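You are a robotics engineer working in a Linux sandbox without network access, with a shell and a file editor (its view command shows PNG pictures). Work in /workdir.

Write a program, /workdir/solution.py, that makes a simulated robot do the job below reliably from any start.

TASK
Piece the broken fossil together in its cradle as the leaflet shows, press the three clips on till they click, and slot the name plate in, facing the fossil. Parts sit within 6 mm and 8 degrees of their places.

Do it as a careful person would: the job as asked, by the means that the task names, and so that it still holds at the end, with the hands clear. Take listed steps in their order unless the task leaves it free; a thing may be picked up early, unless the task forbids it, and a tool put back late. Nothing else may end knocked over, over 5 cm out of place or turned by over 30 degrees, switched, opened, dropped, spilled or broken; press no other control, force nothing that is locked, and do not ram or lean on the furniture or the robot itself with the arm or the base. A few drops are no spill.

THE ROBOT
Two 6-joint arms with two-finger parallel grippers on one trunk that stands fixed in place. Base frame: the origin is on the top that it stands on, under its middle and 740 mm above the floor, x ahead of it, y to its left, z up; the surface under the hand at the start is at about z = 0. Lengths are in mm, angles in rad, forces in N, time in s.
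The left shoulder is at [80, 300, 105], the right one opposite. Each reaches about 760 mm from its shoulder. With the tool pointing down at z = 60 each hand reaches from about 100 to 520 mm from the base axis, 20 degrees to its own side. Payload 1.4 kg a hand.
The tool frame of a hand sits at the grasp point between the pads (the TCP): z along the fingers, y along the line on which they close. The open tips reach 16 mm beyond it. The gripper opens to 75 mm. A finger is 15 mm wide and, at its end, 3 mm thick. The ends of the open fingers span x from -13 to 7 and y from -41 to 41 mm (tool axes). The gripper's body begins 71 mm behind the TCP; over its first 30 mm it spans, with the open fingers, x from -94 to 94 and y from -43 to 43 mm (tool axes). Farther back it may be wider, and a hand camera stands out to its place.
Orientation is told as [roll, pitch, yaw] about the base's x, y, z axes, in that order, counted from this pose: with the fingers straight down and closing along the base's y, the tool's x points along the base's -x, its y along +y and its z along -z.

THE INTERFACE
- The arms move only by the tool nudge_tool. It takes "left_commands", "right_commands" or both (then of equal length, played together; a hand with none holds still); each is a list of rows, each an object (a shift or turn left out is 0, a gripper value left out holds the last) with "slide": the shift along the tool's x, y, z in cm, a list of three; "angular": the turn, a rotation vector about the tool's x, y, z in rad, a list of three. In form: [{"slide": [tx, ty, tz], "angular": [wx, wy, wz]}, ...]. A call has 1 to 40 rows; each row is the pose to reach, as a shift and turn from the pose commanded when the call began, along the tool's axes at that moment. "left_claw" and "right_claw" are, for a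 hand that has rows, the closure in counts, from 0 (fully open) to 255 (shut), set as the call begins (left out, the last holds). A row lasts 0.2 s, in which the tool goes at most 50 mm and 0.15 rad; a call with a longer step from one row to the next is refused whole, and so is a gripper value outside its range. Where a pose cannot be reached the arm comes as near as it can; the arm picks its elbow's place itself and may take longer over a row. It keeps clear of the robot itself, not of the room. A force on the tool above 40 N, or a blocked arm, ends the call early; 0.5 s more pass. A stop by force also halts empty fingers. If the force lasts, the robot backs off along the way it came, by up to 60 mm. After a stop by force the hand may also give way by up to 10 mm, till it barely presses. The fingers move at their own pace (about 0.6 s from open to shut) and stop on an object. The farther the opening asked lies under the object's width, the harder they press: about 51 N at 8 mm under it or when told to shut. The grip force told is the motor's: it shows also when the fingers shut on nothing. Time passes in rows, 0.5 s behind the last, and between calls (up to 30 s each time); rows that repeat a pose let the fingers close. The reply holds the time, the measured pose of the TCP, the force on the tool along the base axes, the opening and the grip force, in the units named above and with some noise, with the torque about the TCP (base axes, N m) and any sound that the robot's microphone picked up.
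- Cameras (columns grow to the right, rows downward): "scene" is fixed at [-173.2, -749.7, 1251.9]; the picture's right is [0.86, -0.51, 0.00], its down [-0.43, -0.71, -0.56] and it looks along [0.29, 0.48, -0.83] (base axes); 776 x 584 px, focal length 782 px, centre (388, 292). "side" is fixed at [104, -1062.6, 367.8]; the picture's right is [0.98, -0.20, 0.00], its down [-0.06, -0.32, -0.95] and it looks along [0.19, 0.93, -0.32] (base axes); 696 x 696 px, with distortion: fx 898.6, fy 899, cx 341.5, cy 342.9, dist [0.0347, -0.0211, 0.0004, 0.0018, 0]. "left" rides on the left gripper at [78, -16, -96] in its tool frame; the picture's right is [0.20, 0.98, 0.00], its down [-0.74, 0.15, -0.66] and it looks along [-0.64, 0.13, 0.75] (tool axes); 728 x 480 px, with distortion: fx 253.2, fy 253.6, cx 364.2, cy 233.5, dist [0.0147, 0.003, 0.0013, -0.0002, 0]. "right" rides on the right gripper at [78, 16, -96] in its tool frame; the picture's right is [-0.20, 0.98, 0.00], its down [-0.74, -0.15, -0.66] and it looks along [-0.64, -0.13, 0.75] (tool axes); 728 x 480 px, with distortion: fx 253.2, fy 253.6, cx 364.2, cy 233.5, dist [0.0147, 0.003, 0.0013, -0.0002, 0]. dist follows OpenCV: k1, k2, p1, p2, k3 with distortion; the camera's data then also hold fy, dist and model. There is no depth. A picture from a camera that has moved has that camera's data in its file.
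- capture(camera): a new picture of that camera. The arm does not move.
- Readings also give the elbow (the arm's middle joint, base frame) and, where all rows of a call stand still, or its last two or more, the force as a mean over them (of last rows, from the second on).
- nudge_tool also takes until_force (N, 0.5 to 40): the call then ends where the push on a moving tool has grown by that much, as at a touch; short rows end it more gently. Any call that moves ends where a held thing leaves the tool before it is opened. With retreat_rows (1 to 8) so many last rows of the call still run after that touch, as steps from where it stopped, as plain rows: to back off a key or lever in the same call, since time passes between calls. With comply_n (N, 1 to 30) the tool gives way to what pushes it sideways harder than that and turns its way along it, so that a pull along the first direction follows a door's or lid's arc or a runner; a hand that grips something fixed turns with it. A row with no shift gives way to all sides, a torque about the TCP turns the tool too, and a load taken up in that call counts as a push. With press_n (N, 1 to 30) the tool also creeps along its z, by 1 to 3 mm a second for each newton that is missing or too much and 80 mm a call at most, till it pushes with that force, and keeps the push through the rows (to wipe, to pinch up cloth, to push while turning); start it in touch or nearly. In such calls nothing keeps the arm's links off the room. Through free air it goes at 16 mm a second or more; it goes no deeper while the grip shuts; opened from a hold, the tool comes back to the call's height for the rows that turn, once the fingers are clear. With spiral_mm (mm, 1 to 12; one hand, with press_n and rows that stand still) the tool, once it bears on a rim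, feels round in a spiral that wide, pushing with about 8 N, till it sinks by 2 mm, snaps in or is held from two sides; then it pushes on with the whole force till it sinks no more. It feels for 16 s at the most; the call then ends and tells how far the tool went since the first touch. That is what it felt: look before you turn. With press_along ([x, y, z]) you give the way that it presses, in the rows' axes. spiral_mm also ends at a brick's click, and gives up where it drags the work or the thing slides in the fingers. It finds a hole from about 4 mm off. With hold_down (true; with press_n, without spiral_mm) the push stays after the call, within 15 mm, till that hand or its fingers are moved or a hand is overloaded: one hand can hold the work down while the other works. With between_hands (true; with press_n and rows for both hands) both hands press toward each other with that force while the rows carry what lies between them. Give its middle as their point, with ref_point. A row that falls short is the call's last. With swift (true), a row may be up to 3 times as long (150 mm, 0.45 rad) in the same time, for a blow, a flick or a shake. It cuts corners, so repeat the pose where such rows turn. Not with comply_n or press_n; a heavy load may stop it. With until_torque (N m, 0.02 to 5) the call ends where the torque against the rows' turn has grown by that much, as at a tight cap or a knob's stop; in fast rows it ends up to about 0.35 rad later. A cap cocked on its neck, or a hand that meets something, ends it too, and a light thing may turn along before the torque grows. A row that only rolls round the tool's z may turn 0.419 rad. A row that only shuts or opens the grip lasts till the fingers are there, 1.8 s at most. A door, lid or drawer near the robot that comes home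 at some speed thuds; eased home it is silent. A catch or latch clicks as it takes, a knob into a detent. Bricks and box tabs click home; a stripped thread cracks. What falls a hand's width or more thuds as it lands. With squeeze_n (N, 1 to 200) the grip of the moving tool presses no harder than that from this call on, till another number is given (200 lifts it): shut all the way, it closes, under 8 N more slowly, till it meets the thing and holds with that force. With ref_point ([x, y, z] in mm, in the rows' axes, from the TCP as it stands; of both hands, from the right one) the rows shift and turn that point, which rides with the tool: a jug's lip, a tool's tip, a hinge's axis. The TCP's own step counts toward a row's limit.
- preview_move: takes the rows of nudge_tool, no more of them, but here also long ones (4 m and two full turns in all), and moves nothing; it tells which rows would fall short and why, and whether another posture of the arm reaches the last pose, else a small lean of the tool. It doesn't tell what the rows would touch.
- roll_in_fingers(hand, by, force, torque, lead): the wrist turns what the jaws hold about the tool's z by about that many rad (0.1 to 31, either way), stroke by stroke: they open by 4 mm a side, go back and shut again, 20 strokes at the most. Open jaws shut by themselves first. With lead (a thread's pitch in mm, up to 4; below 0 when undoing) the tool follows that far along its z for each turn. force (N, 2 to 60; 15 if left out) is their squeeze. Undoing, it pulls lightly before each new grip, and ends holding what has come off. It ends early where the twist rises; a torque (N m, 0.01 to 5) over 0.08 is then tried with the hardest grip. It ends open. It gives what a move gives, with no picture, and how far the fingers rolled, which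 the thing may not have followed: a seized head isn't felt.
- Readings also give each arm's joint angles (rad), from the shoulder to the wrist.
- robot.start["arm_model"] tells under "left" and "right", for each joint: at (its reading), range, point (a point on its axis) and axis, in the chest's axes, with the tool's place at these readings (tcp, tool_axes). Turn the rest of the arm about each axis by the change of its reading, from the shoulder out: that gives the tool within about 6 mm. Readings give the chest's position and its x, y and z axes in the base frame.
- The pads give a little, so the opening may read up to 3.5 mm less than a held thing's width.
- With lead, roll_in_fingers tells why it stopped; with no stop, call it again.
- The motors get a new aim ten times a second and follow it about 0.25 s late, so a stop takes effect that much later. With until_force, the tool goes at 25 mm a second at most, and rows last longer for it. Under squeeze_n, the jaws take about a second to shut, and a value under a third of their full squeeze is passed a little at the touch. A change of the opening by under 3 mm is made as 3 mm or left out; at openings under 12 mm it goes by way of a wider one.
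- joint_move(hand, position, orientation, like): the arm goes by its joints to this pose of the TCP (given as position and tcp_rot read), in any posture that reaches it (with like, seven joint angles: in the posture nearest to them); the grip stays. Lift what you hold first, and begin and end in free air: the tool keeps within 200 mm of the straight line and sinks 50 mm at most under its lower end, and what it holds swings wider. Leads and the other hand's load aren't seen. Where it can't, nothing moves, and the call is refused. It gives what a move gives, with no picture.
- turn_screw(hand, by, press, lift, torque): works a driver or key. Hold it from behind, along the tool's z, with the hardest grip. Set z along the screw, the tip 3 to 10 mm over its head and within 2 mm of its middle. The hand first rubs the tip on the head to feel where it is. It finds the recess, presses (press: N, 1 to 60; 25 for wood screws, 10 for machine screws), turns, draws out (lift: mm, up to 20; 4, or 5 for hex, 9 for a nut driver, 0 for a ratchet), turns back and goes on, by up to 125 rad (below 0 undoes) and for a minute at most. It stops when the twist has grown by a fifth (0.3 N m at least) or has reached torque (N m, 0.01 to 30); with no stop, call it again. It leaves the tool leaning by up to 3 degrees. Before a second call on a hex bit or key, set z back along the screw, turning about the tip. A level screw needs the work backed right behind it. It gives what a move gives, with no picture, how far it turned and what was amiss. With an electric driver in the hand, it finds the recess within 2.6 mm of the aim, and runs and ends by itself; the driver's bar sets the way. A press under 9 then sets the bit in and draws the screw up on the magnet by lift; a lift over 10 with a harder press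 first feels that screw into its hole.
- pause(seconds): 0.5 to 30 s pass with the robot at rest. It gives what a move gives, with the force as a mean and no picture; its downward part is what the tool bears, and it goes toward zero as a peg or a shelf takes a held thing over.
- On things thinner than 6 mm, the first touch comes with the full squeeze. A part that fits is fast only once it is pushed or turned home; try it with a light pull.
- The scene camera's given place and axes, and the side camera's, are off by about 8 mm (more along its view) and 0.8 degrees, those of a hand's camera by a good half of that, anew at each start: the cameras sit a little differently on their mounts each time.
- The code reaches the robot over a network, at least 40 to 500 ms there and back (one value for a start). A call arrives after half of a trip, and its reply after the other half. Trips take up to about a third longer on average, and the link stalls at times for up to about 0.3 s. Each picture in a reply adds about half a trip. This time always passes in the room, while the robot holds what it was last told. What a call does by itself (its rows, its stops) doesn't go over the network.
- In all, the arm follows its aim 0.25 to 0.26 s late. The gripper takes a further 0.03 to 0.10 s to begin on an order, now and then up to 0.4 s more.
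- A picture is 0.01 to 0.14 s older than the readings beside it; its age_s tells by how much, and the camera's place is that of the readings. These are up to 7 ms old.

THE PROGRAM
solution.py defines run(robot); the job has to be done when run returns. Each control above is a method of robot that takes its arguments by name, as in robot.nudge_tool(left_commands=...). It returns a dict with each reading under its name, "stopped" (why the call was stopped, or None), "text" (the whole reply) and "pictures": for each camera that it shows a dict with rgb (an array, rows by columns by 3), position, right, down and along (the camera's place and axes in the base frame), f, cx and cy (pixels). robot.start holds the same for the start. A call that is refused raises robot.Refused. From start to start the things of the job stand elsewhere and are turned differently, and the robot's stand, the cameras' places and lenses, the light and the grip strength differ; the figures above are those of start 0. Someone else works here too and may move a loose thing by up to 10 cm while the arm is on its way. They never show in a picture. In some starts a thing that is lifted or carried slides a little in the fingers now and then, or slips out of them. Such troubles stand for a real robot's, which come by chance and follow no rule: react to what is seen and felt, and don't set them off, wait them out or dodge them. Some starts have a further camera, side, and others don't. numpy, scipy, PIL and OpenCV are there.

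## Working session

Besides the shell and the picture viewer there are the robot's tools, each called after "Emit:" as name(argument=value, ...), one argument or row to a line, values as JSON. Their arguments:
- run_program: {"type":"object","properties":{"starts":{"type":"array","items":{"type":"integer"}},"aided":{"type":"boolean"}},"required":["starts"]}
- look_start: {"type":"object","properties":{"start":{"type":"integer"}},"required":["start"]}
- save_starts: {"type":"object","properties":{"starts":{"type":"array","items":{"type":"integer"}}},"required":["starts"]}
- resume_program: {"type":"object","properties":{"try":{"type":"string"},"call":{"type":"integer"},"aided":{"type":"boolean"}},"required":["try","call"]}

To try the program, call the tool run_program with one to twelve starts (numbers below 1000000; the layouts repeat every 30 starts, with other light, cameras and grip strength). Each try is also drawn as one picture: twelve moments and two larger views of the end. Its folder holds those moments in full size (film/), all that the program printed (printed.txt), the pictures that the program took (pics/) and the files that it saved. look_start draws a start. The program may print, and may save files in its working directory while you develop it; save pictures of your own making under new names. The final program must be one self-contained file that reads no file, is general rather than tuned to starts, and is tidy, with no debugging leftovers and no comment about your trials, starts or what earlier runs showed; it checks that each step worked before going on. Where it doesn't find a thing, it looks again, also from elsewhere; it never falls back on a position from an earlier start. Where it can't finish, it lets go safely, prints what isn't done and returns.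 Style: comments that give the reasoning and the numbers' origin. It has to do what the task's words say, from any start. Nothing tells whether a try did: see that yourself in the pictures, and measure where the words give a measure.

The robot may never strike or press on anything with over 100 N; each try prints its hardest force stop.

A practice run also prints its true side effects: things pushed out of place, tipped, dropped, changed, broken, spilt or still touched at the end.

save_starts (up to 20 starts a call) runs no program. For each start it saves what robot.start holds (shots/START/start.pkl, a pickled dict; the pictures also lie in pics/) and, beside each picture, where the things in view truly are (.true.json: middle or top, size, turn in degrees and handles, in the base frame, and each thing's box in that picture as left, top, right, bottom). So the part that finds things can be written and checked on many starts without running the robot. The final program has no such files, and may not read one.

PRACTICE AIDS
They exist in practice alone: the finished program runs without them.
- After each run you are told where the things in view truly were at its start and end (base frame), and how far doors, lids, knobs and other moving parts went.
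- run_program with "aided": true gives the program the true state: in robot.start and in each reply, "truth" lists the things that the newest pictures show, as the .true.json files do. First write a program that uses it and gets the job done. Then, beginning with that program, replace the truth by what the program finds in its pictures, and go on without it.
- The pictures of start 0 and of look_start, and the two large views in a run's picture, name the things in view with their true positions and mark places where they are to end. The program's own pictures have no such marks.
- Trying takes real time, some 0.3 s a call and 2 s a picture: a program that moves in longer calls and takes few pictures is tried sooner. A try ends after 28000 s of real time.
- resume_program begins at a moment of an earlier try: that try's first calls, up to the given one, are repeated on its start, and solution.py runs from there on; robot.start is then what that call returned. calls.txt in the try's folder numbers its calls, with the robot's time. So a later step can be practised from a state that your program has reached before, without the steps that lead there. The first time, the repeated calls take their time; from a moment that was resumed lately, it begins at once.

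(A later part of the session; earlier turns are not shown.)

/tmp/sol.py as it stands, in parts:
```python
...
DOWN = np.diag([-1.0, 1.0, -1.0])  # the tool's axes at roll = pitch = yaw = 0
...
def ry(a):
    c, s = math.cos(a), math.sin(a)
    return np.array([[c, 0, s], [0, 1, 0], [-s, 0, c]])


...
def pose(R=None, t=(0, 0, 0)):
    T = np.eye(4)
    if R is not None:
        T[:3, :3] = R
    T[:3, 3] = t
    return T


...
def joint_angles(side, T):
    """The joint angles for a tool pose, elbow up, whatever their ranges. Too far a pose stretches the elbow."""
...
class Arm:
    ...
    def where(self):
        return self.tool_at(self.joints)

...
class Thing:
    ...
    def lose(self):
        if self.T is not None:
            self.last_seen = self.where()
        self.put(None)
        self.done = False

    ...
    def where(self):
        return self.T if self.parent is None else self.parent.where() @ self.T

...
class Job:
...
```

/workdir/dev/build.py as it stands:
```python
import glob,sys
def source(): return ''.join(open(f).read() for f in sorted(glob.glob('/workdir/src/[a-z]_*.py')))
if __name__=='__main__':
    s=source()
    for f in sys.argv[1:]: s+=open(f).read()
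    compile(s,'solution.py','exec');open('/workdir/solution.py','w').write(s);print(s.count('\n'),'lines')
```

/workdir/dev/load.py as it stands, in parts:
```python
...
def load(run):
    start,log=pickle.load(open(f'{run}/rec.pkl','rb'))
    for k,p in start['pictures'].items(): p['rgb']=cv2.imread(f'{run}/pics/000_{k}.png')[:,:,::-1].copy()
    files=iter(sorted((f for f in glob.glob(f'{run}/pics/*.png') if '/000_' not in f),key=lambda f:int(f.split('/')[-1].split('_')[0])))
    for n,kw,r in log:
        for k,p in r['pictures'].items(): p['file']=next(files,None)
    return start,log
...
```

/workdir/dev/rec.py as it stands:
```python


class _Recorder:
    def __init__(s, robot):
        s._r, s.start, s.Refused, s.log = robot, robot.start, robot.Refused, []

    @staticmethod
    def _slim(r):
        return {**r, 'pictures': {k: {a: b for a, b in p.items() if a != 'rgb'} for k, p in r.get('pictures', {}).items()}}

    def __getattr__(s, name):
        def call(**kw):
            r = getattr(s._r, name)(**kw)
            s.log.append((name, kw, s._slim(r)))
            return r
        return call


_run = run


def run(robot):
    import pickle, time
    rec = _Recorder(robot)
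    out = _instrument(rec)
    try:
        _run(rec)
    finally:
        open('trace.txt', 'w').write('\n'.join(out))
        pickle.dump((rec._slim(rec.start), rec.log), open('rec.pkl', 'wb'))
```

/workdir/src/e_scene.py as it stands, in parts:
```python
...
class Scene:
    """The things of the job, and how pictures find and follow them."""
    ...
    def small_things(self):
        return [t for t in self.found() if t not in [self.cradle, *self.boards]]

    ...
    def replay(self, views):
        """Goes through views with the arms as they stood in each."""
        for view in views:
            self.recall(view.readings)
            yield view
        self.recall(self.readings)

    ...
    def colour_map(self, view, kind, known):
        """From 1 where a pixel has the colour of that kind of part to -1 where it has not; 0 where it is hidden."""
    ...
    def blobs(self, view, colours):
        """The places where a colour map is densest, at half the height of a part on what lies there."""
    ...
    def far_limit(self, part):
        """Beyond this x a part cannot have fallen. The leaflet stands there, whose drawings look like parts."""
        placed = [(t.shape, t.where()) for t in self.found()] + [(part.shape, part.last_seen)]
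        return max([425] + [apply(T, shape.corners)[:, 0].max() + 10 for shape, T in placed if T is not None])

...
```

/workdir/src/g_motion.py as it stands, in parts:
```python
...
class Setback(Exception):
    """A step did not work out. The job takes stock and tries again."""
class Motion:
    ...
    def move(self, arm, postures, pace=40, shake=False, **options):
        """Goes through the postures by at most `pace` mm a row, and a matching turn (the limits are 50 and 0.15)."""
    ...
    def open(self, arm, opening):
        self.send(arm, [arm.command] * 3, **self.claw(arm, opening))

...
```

```bash
cd /workdir; cat > dev/fartest.py <<'E'


def _far_test():
    state, pick, advance, unexplained = {}, Job.pick, Job.advance, Scene.unexplained
    def new_pick(self, part, hold):
        before = part.where()
        pick(self, part, hold)
        if not state:
            state['part'] = part; arm = part.parent
            y = 380 if arm.side > 0 else -520
            a = joint_angles(arm.side, pose(ry(-0.95) @ DOWN, (505, y, 110)))
            self.motion.move(arm, [joint_angles(arm.side, pose(DOWN, (380, y, 130))), a], 25)
            self.motion.move(arm, [joint_angles(arm.side, pose(ry(-0.95) @ DOWN, (505, y, 48)))], 10)
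            part.lose(); part.last_seen = before
            self.motion.open(arm, 75)
            self.motion.move(arm, [a, joint_angles(arm.side, pose(DOWN, (380, y, 130)))], 25)
            raise Setback('dropped far out')
    def new_advance(self, part):
        if state and state['part'].done: raise LookupError('test over')
        advance(self, part)
    def new_unexplained(self, views, part):
        known, limit = self.small_things(), self.far_limit(part)
        spots = [s for v in self.replay(views) for s in self.blobs(v, self.colour_map(v, part.kind, known))]
        far = [(int(sum(np.linalg.norm(s - o) < 8 for o in spots)), s[:2].round().astype(int).tolist()) for s in spots if s[0] >= limit]
        r = unexplained(self, views, part)
        print('VIEWS', len(views), 'limit %.0f' % limit, 'far', len(far), sorted(far, reverse=True)[:7], '->', [p[:2].round().astype(int).tolist() for p in r])
        return r
    Job.pick, Job.advance, Scene.unexplained = new_pick, new_advance, new_unexplained
_far_test()
E
python dev/build.py dev/fartest.py dev/trace.py dev/rec.py
```

```text
2452 lines
```

Emit:
run_program(
  starts=[120,96,117],
  aided=true,
)

```text
start 120: the program ran to its end; ended at 170 s after 79 calls; force stops 0; side effects: none; picture: runs/033_start120/film.png
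truly, at the start (base frame, mm): fossil cradle middle [295.0, -56.0, 18.0], turned -32.0 degrees; fossil piece middle [391.0, 243.0, 20.0], turned -50.0 degrees; fossil piece middle [255.0, -306.0, 20.0], turned -112.0 degrees; fossil piece middle [325.0, 244.0, 20.0], turned -165.0 degrees; fossil piece middle [288.0, 159.0, 20.0], turned 20.0 degrees; fossil piece middle [419.0, -310.0, 20.0], turned -74.0 degrees; fossil piece middle [230.0, 277.0, 20.0], turned -23.0 degrees; fossil piece middle [376.0, 146.0, 20.0], turned 170.0 degrees; fossil piece middle [328.0, -389.0, 20.0], turned -45.0 degrees; fossil piece middle [337.0, 303.0, 20.0], turned -88.0 degrees; name plate middle [429.0, -417.0, 32.0], turned -92.0 degrees; bridge clip middle [220.0, -426.0, 21.0], turned -96.0 degrees; bridge clip middle [403.0, -448.0, 21.0], turned 177.0 degrees; bridge clip middle [310.0, -565.0, 6.0], turned 107.0 degrees; clip board middle [336.0, -364.0, 9.0], turned -92.0 degrees; shard board middle [323.0, 214.0, 6.0], turned -89.0 degrees
truly, at the end (base frame, mm): fossil cradle middle [295.0, -56.0, 18.0], turned -32.0 degrees; fossil piece middle [391.0, 243.0, 20.0], turned -50.0 degrees; fossil piece middle [255.0, -306.0, 20.0], turned -112.0 degrees; fossil piece middle [325.0, 244.0, 20.0], turned -165.0 degrees; fossil piece middle [288.0, 159.0, 20.0], turned 20.0 degrees; fossil piece middle [419.0, -310.0, 20.0], turned -74.0 degrees; fossil piece middle [230.0, 277.0, 20.0], turned -23.0 degrees; fossil piece middle [376.0, 146.0, 20.0], turned 170.0 degrees; fossil piece middle [328.0, -389.0, 20.0], turned -45.0 degrees; fossil piece middle [394.0, -128.0, 37.0], turned -32.0 degrees; name plate middle [429.0, -417.0, 32.0], turned -92.0 degrees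; bridge clip middle [220.0, -426.0, 21.0], turned -96.0 degrees; bridge clip middle [403.0, -448.0, 21.0], turned 177.0 degrees; bridge clip middle [310.0, -565.0, 6.0], turned 107.0 degrees; clip board middle [336.0, -364.0, 9.0], turned -92.0 degrees; shard board middle [323.0, 214.0, 6.0], turned -89.0 degrees
47 Trying again: dropped far out.
78 Stopping: test over.
79 Not done: piece 2 from the wide end, piece 3 from the wide end, piece 4 from the wide end, piece 5 from the wide end, piece 6 from the wide end, piece 7 from the wide end, piece 8 from the wide end, piece 9 from the wide end, clip 1, clip 2, clip 3, name plate

start 96: the program ran to its end; ended at 170 s after 77 calls; force stops 0; side effects: none; picture: runs/033_start96/film.png
truly, at the start (base frame, mm): fossil cradle middle [315.0, -97.0, 18.0], turned 177.0 degrees; fossil piece middle [221.0, 205.0, 20.0], turned -48.0 degrees; fossil piece middle [197.0, -457.0, 11.0], turned -99.0 degrees; fossil piece middle [364.0, 296.0, 20.0], turned -134.0 degrees; fossil piece middle [236.0, 265.0, 20.0], turned 8.0 degrees; fossil piece middle [433.0, -274.0, 20.0], turned -7.0 degrees; fossil piece middle [258.0, 350.0, 20.0], turned -158.0 degrees; fossil piece middle [397.0, 197.0, 21.0], turned 54.0 degrees; fossil piece middle [308.0, -286.0, 20.0], turned -145.0 degrees; fossil piece middle [307.0, 226.0, 20.0], turned -24.0 degrees; name plate middle [430.0, -376.0, 32.0], turned -89.0 degrees; bridge clip middle [341.0, -404.0, 15.0], turned -73.0 degrees; bridge clip middle [269.0, -447.0, 21.0], turned 12.0 degrees; bridge clip middle [202.0, -243.0, 21.0], turned -149.0 degrees; shard board middle [310.0, 279.0, 6.0], turned -96.0 degrees; clip board middle [334.0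, -327.0, 9.0], turned -89.0 degrees
truly, at the end (base frame, mm): fossil cradle middle [315.0, -97.0, 18.0], turned 177.0 degrees; fossil piece middle [221.0, 205.0, 20.0], turned -48.0 degrees; fossil piece middle [197.0, -457.0, 11.0], turned -99.0 degrees; fossil piece middle [364.0, 296.0, 20.0], turned -134.0 degrees; fossil piece middle [236.0, 265.0, 20.0], turned 8.0 degrees; fossil piece middle [433.0, -274.0, 20.0], turned -7.0 degrees; fossil piece middle [258.0, 350.0, 20.0], turned -158.0 degrees; fossil piece middle [397.0, 197.0, 21.0], turned 54.0 degrees; fossil piece middle [308.0, -286.0, 20.0], turned -145.0 degrees; fossil piece middle [192.0, -83.0, 37.0], turned 177.0 degrees; name plate middle [430.0, -376.0, 32.0], turned -89.0 degrees; bridge clip middle [341.0, -404.0, 15.0], turned -73.0 degrees; bridge clip middle [269.0, -447.0, 21.0], turned 12.0 degrees; bridge clip middle [202.0, -243.0, 21.0], turned -149.0 degrees; shard board middle [310.0, 279.0, 6.0], turned -96.0 degrees; clip board middle [334.0, -327.0, 9.0], turned -89.0 degrees
47 Trying again: dropped far out.
76 Stopping: test over.
77 Not done: piece 2 from the wide end, piece 3 from the wide end, piece 4 from the wide end, piece 5 from the wide end, piece 6 from the wide end, piece 7 from the wide end, piece 8 from the wide end, piece 9 from the wide end, clip 1, clip 2, clip 3, name plate

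start 117: the program ran to its end; ended at 273 s after 109 calls; force stops 0; side effects: none; picture: runs/033_start117/film.png
truly, at the start (base frame, mm): fossil cradle middle [338.0, -185.0, 18.0], turned -90.0 degrees; fossil piece middle [330.0, 29.0, 20.0], turned -5.0 degrees; fossil piece middle [393.0, -543.0, 20.0], turned 78.0 degrees; fossil piece middle [472.0, 246.0, 11.0], turned 70.0 degrees; fossil piece middle [248.0, 62.0, 20.0], turned -98.0 degrees; fossil piece middle [246.0, -453.0, 20.0], turned 5.0 degrees; fossil piece middle [281.0, 195.0, 20.0], turned -137.0 degrees; fossil piece middle [420.0, 50.0, 20.0], turned 76.0 degrees; fossil piece middle [318.0, -566.0, 20.0], turned -105.0 degrees; fossil piece middle [433.0, 163.0, 21.0], turned -151.0 degrees; name plate middle [425.0, -535.0, 32.0], turned -90.0 degrees; bridge clip middle [453.0, -365.0, 16.0], turned -91.0 degrees; bridge clip middle [360.0, -490.0, 15.0], turned 101.0 degrees; bridge clip middle [195.0, -591.0, 6.0], turned -149.0 degrees; clip board middle [330.0, -485.0, 9.0], turned -90.0 degrees; shard board middle [330.0, 115.0, 6.0], turned -90.0 degrees
truly, at the end (base frame, mm): fossil cradle middle [338.0, -185.0, 18.0], turned -90.0 degrees; fossil piece middle [330.0, 29.0, 20.0], turned -5.0 degrees; fossil piece middle [393.0, -543.0, 20.0], turned 78.0 degrees; fossil piece middle [472.0, 246.0, 11.0], turned 70.0 degrees; fossil piece middle [248.0, 62.0, 20.0], turned -98.0 degrees; fossil piece middle [246.0, -453.0, 20.0], turned 5.0 degrees; fossil piece middle [281.0, 195.0, 20.0], turned -137.0 degrees; fossil piece middle [420.0, 50.0, 20.0], turned 76.0 degrees; fossil piece middle [318.0, -566.0, 20.0], turned -105.0 degrees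; fossil piece middle [329.0, -309.0, 37.0], turned -90.0 degrees; name plate middle [425.0, -535.0, 32.0], turned -90.0 degrees; bridge clip middle [453.0, -365.0, 16.0], turned -91.0 degrees; bridge clip middle [360.0, -490.0, 15.0], turned 101.0 degrees; bridge clip middle [195.0, -591.0, 6.0], turned -149.0 degrees; clip board middle [330.0, -485.0, 9.0], turned -90.0 degrees; shard board middle [330.0, 115.0, 6.0], turned -90.0 degrees
50 Trying again: dropped far out.
108 Stopping: test over.
109 Not done: piece 2 from the wide end, piece 3 from the wide end, piece 4 from the wide end, piece 5 from the wide end, piece 6 from the wide end, piece 7 from the wide end, piece 8 from the wide end, piece 9 from the wide end, clip 1, clip 2, clip 3, name plate
```

```bash
cd /workdir; for s in 120 96 117; do echo "== $s"; grep -E 'FOUND|SEARCH AT|VIEWS|FIND' runs/033_start$s/trace.txt | cut -c1-110 | head -8; python - <<E
import pickle
s,log=pickle.load(open('runs/033_start$s/rec.pkl','rb'))
for i,(n,kw,r) in enumerate(log,1):
    if 50<i<56 and n=='capture':
        tr=r['truth']; tr=tr['things'] if isinstance(tr,dict) else tr
        f=[(t.get('centre'),t.get('tilt')) for t in tr if t['name']=='fossil piece' and t.get('centre')[0]>450 and t.get('centre')[1]>300]
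        if f: print(i,f); break
E
done
```

```text
== 120
 47 FIND piece 1 from the wide end
 47 SEARCH AT [327 307 10]
 51   FOUND [503 389 10] up [-0.00 0.00 1.00] x [0.96 0.28 -0.00]
51 [([513.0, 379.0, 11.0], 0)]
== 96
 47 FIND piece 1 from the wide end
 47 SEARCH AT [300 222 10]
 49   FOUND [523 373 10] up [-0.00 -0.00 1.00] x [0.96 -0.29 -0.00]
51 [([528.0, 380.0, 11.0], 0)]
== 117
 50 FIND piece 1 from the wide end
 50 SEARCH AT [424 167 10]
 57   FOUND None
```

```bash
cd /workdir; sed -i 's/ry(-0.95) @ DOWN, (505, y, 110)/ry(-1.45) @ DOWN, (510, y, 140)/; s/ry(-0.95) @ DOWN, (505, y, 48)/ry(-1.45) @ DOWN, (510, y, 112)/' dev/fartest.py; sed -i 's/self.motion.move(arm, \[a, joint_angles(arm.side, pose(DOWN, (380, y, 130)))\], 25)/self.motion.move(arm, [a, joint_angles(arm.side, pose(DOWN, (380, y, 150)))], 25)/' dev/fartest.py; grep -c 1.45 dev/fartest.py; python dev/build.py dev/fartest.py dev/trace.py dev/rec.py
```

```text
2
2452 lines
```

Emit:
run_program(
  starts=[120,96,115],
  aided=true,
)

```text
start 120: the program ran to its end; ended at 174 s after 80 calls; force stops 0; side effects: none; picture: runs/034_start120/film.png
truly, at the start (base frame, mm): fossil cradle middle [295.0, -56.0, 18.0], turned -32.0 degrees; fossil piece middle [391.0, 243.0, 20.0], turned -50.0 degrees; fossil piece middle [255.0, -306.0, 20.0], turned -112.0 degrees; fossil piece middle [325.0, 244.0, 20.0], turned -165.0 degrees; fossil piece middle [288.0, 159.0, 20.0], turned 20.0 degrees; fossil piece middle [419.0, -310.0, 20.0], turned -74.0 degrees; fossil piece middle [230.0, 277.0, 20.0], turned -23.0 degrees; fossil piece middle [376.0, 146.0, 20.0], turned 170.0 degrees; fossil piece middle [328.0, -389.0, 20.0], turned -45.0 degrees; fossil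 piece middle [337.0, 303.0, 20.0], turned -88.0 degrees; name plate middle [429.0, -417.0, 32.0], turned -92.0 degrees; bridge clip middle [220.0, -426.0, 21.0], turned -96.0 degrees; bridge clip middle [403.0, -448.0, 21.0], turned 177.0 degrees; bridge clip middle [310.0, -565.0, 6.0], turned 107.0 degrees; clip board middle [336.0, -364.0, 9.0], turned -92.0 degrees; shard board middle [323.0, 214.0, 6.0], turned -89.0 degrees
truly, at the end (base frame, mm): fossil cradle middle [295.0, -56.0, 18.0], turned -32.0 degrees; fossil piece middle [391.0, 243.0, 20.0], turned -50.0 degrees; fossil piece middle [255.0, -306.0, 20.0], turned -112.0 degrees; fossil piece middle [325.0, 244.0, 20.0], turned -165.0 degrees; fossil piece middle [288.0, 159.0, 20.0], turned 20.0 degrees; fossil piece middle [419.0, -310.0, 20.0], turned -74.0 degrees; fossil piece middle [230.0, 277.0, 20.0], turned -23.0 degrees; fossil piece middle [376.0, 146.0, 20.0], turned 170.0 degrees; fossil piece middle [328.0, -389.0, 20.0], turned -45.0 degrees; fossil piece middle [394.0, -127.0, 37.0], turned -32.0 degrees; name plate middle [429.0, -417.0, 32.0], turned -92.0 degrees; bridge clip middle [220.0, -426.0, 21.0], turned -96.0 degrees; bridge clip middle [403.0, -448.0, 21.0], turned 177.0 degrees; bridge clip middle [310.0, -565.0, 6.0], turned 107.0 degrees; clip board middle [336.0, -364.0, 9.0], turned -92.0 degrees; shard board middle [323.0, 214.0, 6.0], turned -89.0 degrees
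47 Trying again: dropped far out.
79 Stopping: test over.
80 Not done: piece 2 from the wide end, piece 3 from the wide end, piece 4 from the wide end, piece 5 from the wide end, piece 6 from the wide end, piece 7 from the wide end, piece 8 from the wide end, piece 9 from the wide end, clip 1, clip 2, clip 3, name plate

start 96: the program ran to its end; ended at 1010 s after 363 calls; force stops 0; side effects: none; picture: runs/034_start96/film.png
truly, at the start (base frame, mm): fossil cradle middle [315.0, -97.0, 18.0], turned 177.0 degrees; fossil piece middle [221.0, 205.0, 20.0], turned -48.0 degrees; fossil piece middle [197.0, -457.0, 11.0], turned -99.0 degrees; fossil piece middle [364.0, 296.0, 20.0], turned -134.0 degrees; fossil piece middle [236.0, 265.0, 20.0], turned 8.0 degrees; fossil piece middle [433.0, -274.0, 20.0], turned -7.0 degrees; fossil piece middle [258.0, 350.0, 20.0], turned -158.0 degrees; fossil piece middle [397.0, 197.0, 21.0], turned 54.0 degrees; fossil piece middle [308.0, -286.0, 20.0], turned -145.0 degrees; fossil piece middle [307.0, 226.0, 20.0], turned -24.0 degrees; name plate middle [430.0, -376.0, 32.0], turned -89.0 degrees; bridge clip middle [341.0, -404.0, 15.0], turned -73.0 degrees; bridge clip middle [269.0, -447.0, 21.0], turned 12.0 degrees; bridge clip middle [202.0, -243.0, 21.0], turned -149.0 degrees; shard board middle [310.0, 279.0, 6.0], turned -96.0 degrees; clip board middle [334.0, -327.0, 9.0], turned -89.0 degrees
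truly, at the end (base frame, mm): fossil cradle middle [315.0, -97.0, 18.0], turned 177.0 degrees; fossil piece middle [221.0, 205.0, 20.0], turned -48.0 degrees; fossil piece middle [197.0, -457.0, 11.0], turned -99.0 degrees; fossil piece middle [364.0, 296.0, 20.0], turned -134.0 degrees; fossil piece middle [236.0, 265.0, 20.0], turned 8.0 degrees; fossil piece middle [433.0, -274.0, 20.0], turned -7.0 degrees; fossil piece middle [258.0, 350.0, 20.0], turned -158.0 degrees; fossil piece middle [397.0, 197.0, 21.0], turned 54.0 degrees; fossil piece middle [308.0, -286.0, 20.0], turned -145.0 degrees; fossil piece middle [459.0, 382.0, 19.0], turned 12.0 degrees; name plate middle [430.0, -376.0, 32.0], turned -89.0 degrees; bridge clip middle [341.0, -404.0, 15.0], turned -73.0 degrees; bridge clip middle [269.0, -447.0, 21.0], turned 12.0 degrees; bridge clip middle [202.0, -243.0, 21.0], turned -149.0 degrees; shard board middle [310.0, 279.0, 6.0], turned -96.0 degrees; clip board middle [334.0, -327.0, 9.0], turned -89.0 degrees
47 Trying again: dropped far out.
82 VIEWS 14 limit 476 far 14 [(2, [504, 176]), (2, [503, 188]), (2, [502, 172]), (2, [500, 185]), (2, [485, -45]), (2, [479, -47]), (1, [569, -58])] -> [[447, 377], [425, -30], [370, 383], [234, -20]]
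91 Trying again: the piece 1 from the wide end is not where it was.
99 Trying again: the piece 1 from the wide end is not where it was.
107 Trying again: the piece 1 from the wide end is not where it was.
115 Trying again: the piece 1 from the wide end is not where it was.
123 Trying again: the piece 1 from the wide end is not where it was.
165 Trying again: the piece 1 from the wide end is not where it was.
173 Trying again: the piece 1 from the wide end is not where it was.
181 Trying again: the piece 1 from the wide end is not where it was.
189 Trying again: the piece 1 from the wide end is not where it was.
197 Trying again: the piece 1 from the wide end is not where it was.
205 Trying again: the piece 1 from the wide end is not where it was.
247 Trying again: the piece 1 from the wide end is not where it was.
255 Trying again: the piece 1 from the wide end is not where it was.
264 Trying again: the piece 1 from the wide end is not where it was.
272 Trying again: the piece 1 from the wide end is not where it was.
280 Trying again: the piece 1 from the wide end is not where it was.
288 Trying again: the piece 1 from the wide end is not where it was.
330 Trying again: the piece 1 from the wide end is not where it was.
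338 Trying again: the piece 1 from the wide end is not where it was.
346 Trying again: the piece 1 from the wide end is not where it was.
354 Trying again: the piece 1 from the wide end is not where it was.
362 Trying again: the piece 1 from the wide end is not where it was.
362 Stopping: the piece 1 from the wide end could not be put in.
363 Not done: piece 1 from the wide end, piece 2 from the wide end, piece 3 from the wide end, piece 4 from the wide end, piece 5 from the wide end, piece 6 from the wide end, piece 7 from the wide end, piece 8 from the wide end, piece 9 from the wide end, clip 1, clip 2, clip 3, name plate

start 115: the program ran to its end; ended at 167 s after 74 calls; force stops 0; side effects: none; picture: runs/034_start115/film.png
truly, at the start (base frame, mm): fossil cradle middle [314.0, -63.0, 18.0], turned -173.0 degrees; fossil piece middle [323.0, 114.0, 20.0], turned -72.0 degrees; fossil piece middle [233.0, -410.0, 20.0], turned 175.0 degrees; fossil piece middle [392.0, 226.0, 20.0], turned -49.0 degrees; fossil piece middle [215.0, 138.0, 20.0], turned 99.0 degrees; fossil piece middle [419.0, -398.0, 20.0], turned -73.0 degrees; fossil piece middle [230.0, 207.0, 20.0], turned -122.0 degrees; fossil piece middle [417.0, 139.0, 20.0], turned 128.0 degrees; fossil piece middle [305.0, -466.0, 20.0], turned 93.0 degrees; fossil piece middle [324.0, 229.0, 20.0], turned 163.0 degrees; name plate middle [430.0, -505.0, 32.0], turned -91.0 degrees; bridge clip middle [202.0, -458.0, 21.0], turned -84.0 degrees; bridge clip middle [306.0, -534.0, 15.0], turned 90.0 degrees; bridge clip middle [313.0, -341.0, 21.0], turned 2.0 degrees; clip board middle [336.0, -453.0, 9.0], turned -91.0 degrees; shard board middle [317.0, 167.0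, 6.0], turned -84.0 degrees
truly, at the end (base frame, mm): fossil cradle middle [314.0, -63.0, 18.0], turned -173.0 degrees; fossil piece middle [323.0, 114.0, 20.0], turned -72.0 degrees; fossil piece middle [233.0, -410.0, 20.0], turned 175.0 degrees; fossil piece middle [392.0, 226.0, 20.0], turned -49.0 degrees; fossil piece middle [215.0, 138.0, 20.0], turned 99.0 degrees; fossil piece middle [419.0, -398.0, 20.0], turned -73.0 degrees; fossil piece middle [230.0, 207.0, 20.0], turned -122.0 degrees; fossil piece middle [417.0, 139.0, 20.0], turned 128.0 degrees; fossil piece middle [305.0, -466.0, 20.0], turned 93.0 degrees; fossil piece middle [191.0, -69.0, 37.0], turned -173.0 degrees; name plate middle [430.0, -505.0, 32.0], turned -91.0 degrees; bridge clip middle [202.0, -458.0, 21.0], turned -84.0 degrees; bridge clip middle [306.0, -534.0, 15.0], turned 90.0 degrees; bridge clip middle [313.0, -341.0, 21.0], turned 2.0 degrees; clip board middle [336.0, -453.0, 9.0], turned -91.0 degrees; shard board middle [317.0, 167.0, 6.0], turned -84.0 degrees
47 Trying again: dropped far out.
73 Stopping: test over.
74 Not done: piece 2 from the wide end, piece 3 from the wide end, piece 4 from the wide end, piece 5 from the wide end, piece 6 from the wide end, piece 7 from the wide end, piece 8 from the wide end, piece 9 from the wide end, clip 1, clip 2, clip 3, name plate
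```

```bash
cd /workdir; ./tr 034_start96 82 108 | grep -v 'see cradle\|see board\|see piece [2-9]\|settle' | cut -c1-140 | head -30; python - <<E
import pickle
s,log=pickle.load(open('runs/034_start96/rec.pkl','rb'))
tr=log[90][2]['truth']; tr=tr['things'] if isinstance(tr,dict) else tr
print([{k:t[k] for k in ('centre','yaw','tilt','size') if k in t} for t in tr if t['name']=='fossil piece' and t['centre'][0]>450])
E
sed -n '/    def confirm/,$p' src/e_scene.py; sed -n '/    def search(/,/    def news/p' src/e_scene.py
```

```text
 82 PRINT VIEWS 14 limit 476 far 14 [(2, [504, 176]), (2, [503, 188]), (2, [502, 172]), (2, [500, 185]), (2, [485, -45]), (2, [479, -47]), (
 82 SEARCH AT [447 377 11]
 89   FOUND [458 379 10] up [-0.00 -0.00 1.00] x [1.00 0.09 -0.00]
 89   HOME piece 1 from the wide end False [-0.0 -0.0 -171.4][-247.1 -481.1 -25.9]
 89 STEP ('home', 'left', '0.9', '[0.00 0.00 -1.00]', '[1.1 0.0 23.5]', '[182 -85 26]', 'tilt 0', 'daring', 0)
 89 PICK piece 1 from the wide end
 91     see piece 1  False 0.30 L590  
 91 PRINT Trying again: the piece 1 from the wide end is not where it was.
 91 FIND piece 1 from the wide end
 91 SEARCH AT [458 379 10]
 97   FOUND [459 380 11] up [0.05 0.06 1.00] x [0.99 0.12 0.05]
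 97   HOME piece 1 from the wide end False [-4.2 -5.3 -169.2][-248.2 -482.2 -25.3]
 97 STEP ('home', 'left', '1.4', '[0.15 0.00 -0.99]', '[-1.3 0.0 24.3]', '[182 -85 26]', 'tilt 0', 'daring', 0)
 97 PICK piece 1 from the wide end
 99     see piece 1  False 0.23 L615  
 99 PRINT Trying again: the piece 1 from the wide end is not where it was.
 99 FIND piece 1 from the wide end
 99 SEARCH AT [459 380 10]
105   FOUND [457 379 11] up [-0.12 0.04 0.99] x [0.99 0.12 -0.12]
105   HOME piece 1 from the wide end False [10.7 -2.5 -169.4][-244.2 -481.1 -25.4]
105 STEP ('home', 'left', '2.3', '[0.30 0.00 -0.96]', '[-3.6 0.0 24.6]', '[182 -85 26]', 'tilt 0', 'daring', 0)
105 PICK piece 1 from the wide end
107     see piece 1  False 0.24 L597  
107 PRINT Trying again: the piece 1 from the wide end is not where it was.
107 FIND piece 1 from the wide end
107 SEARCH AT [457 379 10]
[{'centre': [459.0, 382.0, 19.0], 'yaw': 12.0, 'tilt': 38, 'size': [34.0, 48.0, 22.0]}]
    def confirm(self, view, part):
        """Does a close view show this very part where it is expected? No other guess may fit better."""
        nudged = spread(0.02, 1) * (part.parent is None)  # in its stand, the plate goes with the board
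        fit = self.fit(view, part, nudged)
        # From above the plate shows nearly edge on, and a toppled piece is dark against its own shadow.
        faint = part.kind == "plate" or part.kind == "piece" and part.where()[2, 2] < 0.8
        if fit.quality < (SHADED if faint else SEEN):
            return False
        if part.kind != "plate":
            middle = apply(view.arm.camera()[0] @ fit.T, part.shape.centre)
            T, part.T = part.T, None
            rivals = self.sightings(view, part.kind, self.small_things(), near=middle)
            part.T = T
            corners = apply(fit.T, part.shape.corners)[:, None]
            for rival in rivals:
                apart = np.linalg.norm(corners - apply(rival.fit.T, rival.part.shape.corners), axis=2).min(1).max()
                explains_more = rival.fit.quality * rival.fit.length > fit.quality * fit.length
                if rival.fit.quality > fit.quality + 0.05:
                    if rival.part.shape is not part.shape or apart > 5 and explains_more:
                        return False
        part.loosen(nudged)
        self.accept(view, part, fit)
        return True
    def search(self, views, kind, thorough=False):
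        """Looks for the parts of a kind that are not found. All sightings of a spot vote on which part is there."""
        loose, spots = self.loose(kind), []
        missing = [t for t in loose if t.T is None]
        if not missing:
            return
        known = self.small_things()
        for view in self.replay(views):
            for new in self.sightings(view, kind, known, thorough):
                spot = next((s for s in spots if np.linalg.norm(s[0].middle - new.middle) < 20), None)
                if spot is None:
                    spots.append([new])
                else:
                    spot.append(new)
        votes = np.zeros((len(spots), len(loose)))
        for (i, spot), (j, part) in itertools.product(enumerate(spots), enumerate(loose)):
            votes[i, j] = np.linalg.norm([max(s.score, 0) for s in spot if s.part.shape is part.shape])
        # A spot that looks clearly more like a piece known elsewhere is left alone.
        votes *= (votes > 0.25) & (votes > 0.7 * votes.max(1, initial=0)[:, None]) & [t in missing for t in loose]
        for i, j in sorted(zip(*linear_sum_assignment(-votes)), key=lambda pair: -votes[pair]):
            part = loose[j]
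            if votes[i, j] > 0:
                best = max((s for s in spots[i] if s.part.shape is part.shape), key=lambda s: s.score)
                if all(clearance(part.shape, best.T, t.shape, t.where(), 1) > -4 for t in loose if t.T is not None):
                    part.put(best.T, best.S)
                    for view in self.replay([best.view]):
                        self.accept(view, part, best.fit)
                    self.calibrate((view, part) for view in views if view is not best.view)

    def news(self, view, kind):
```

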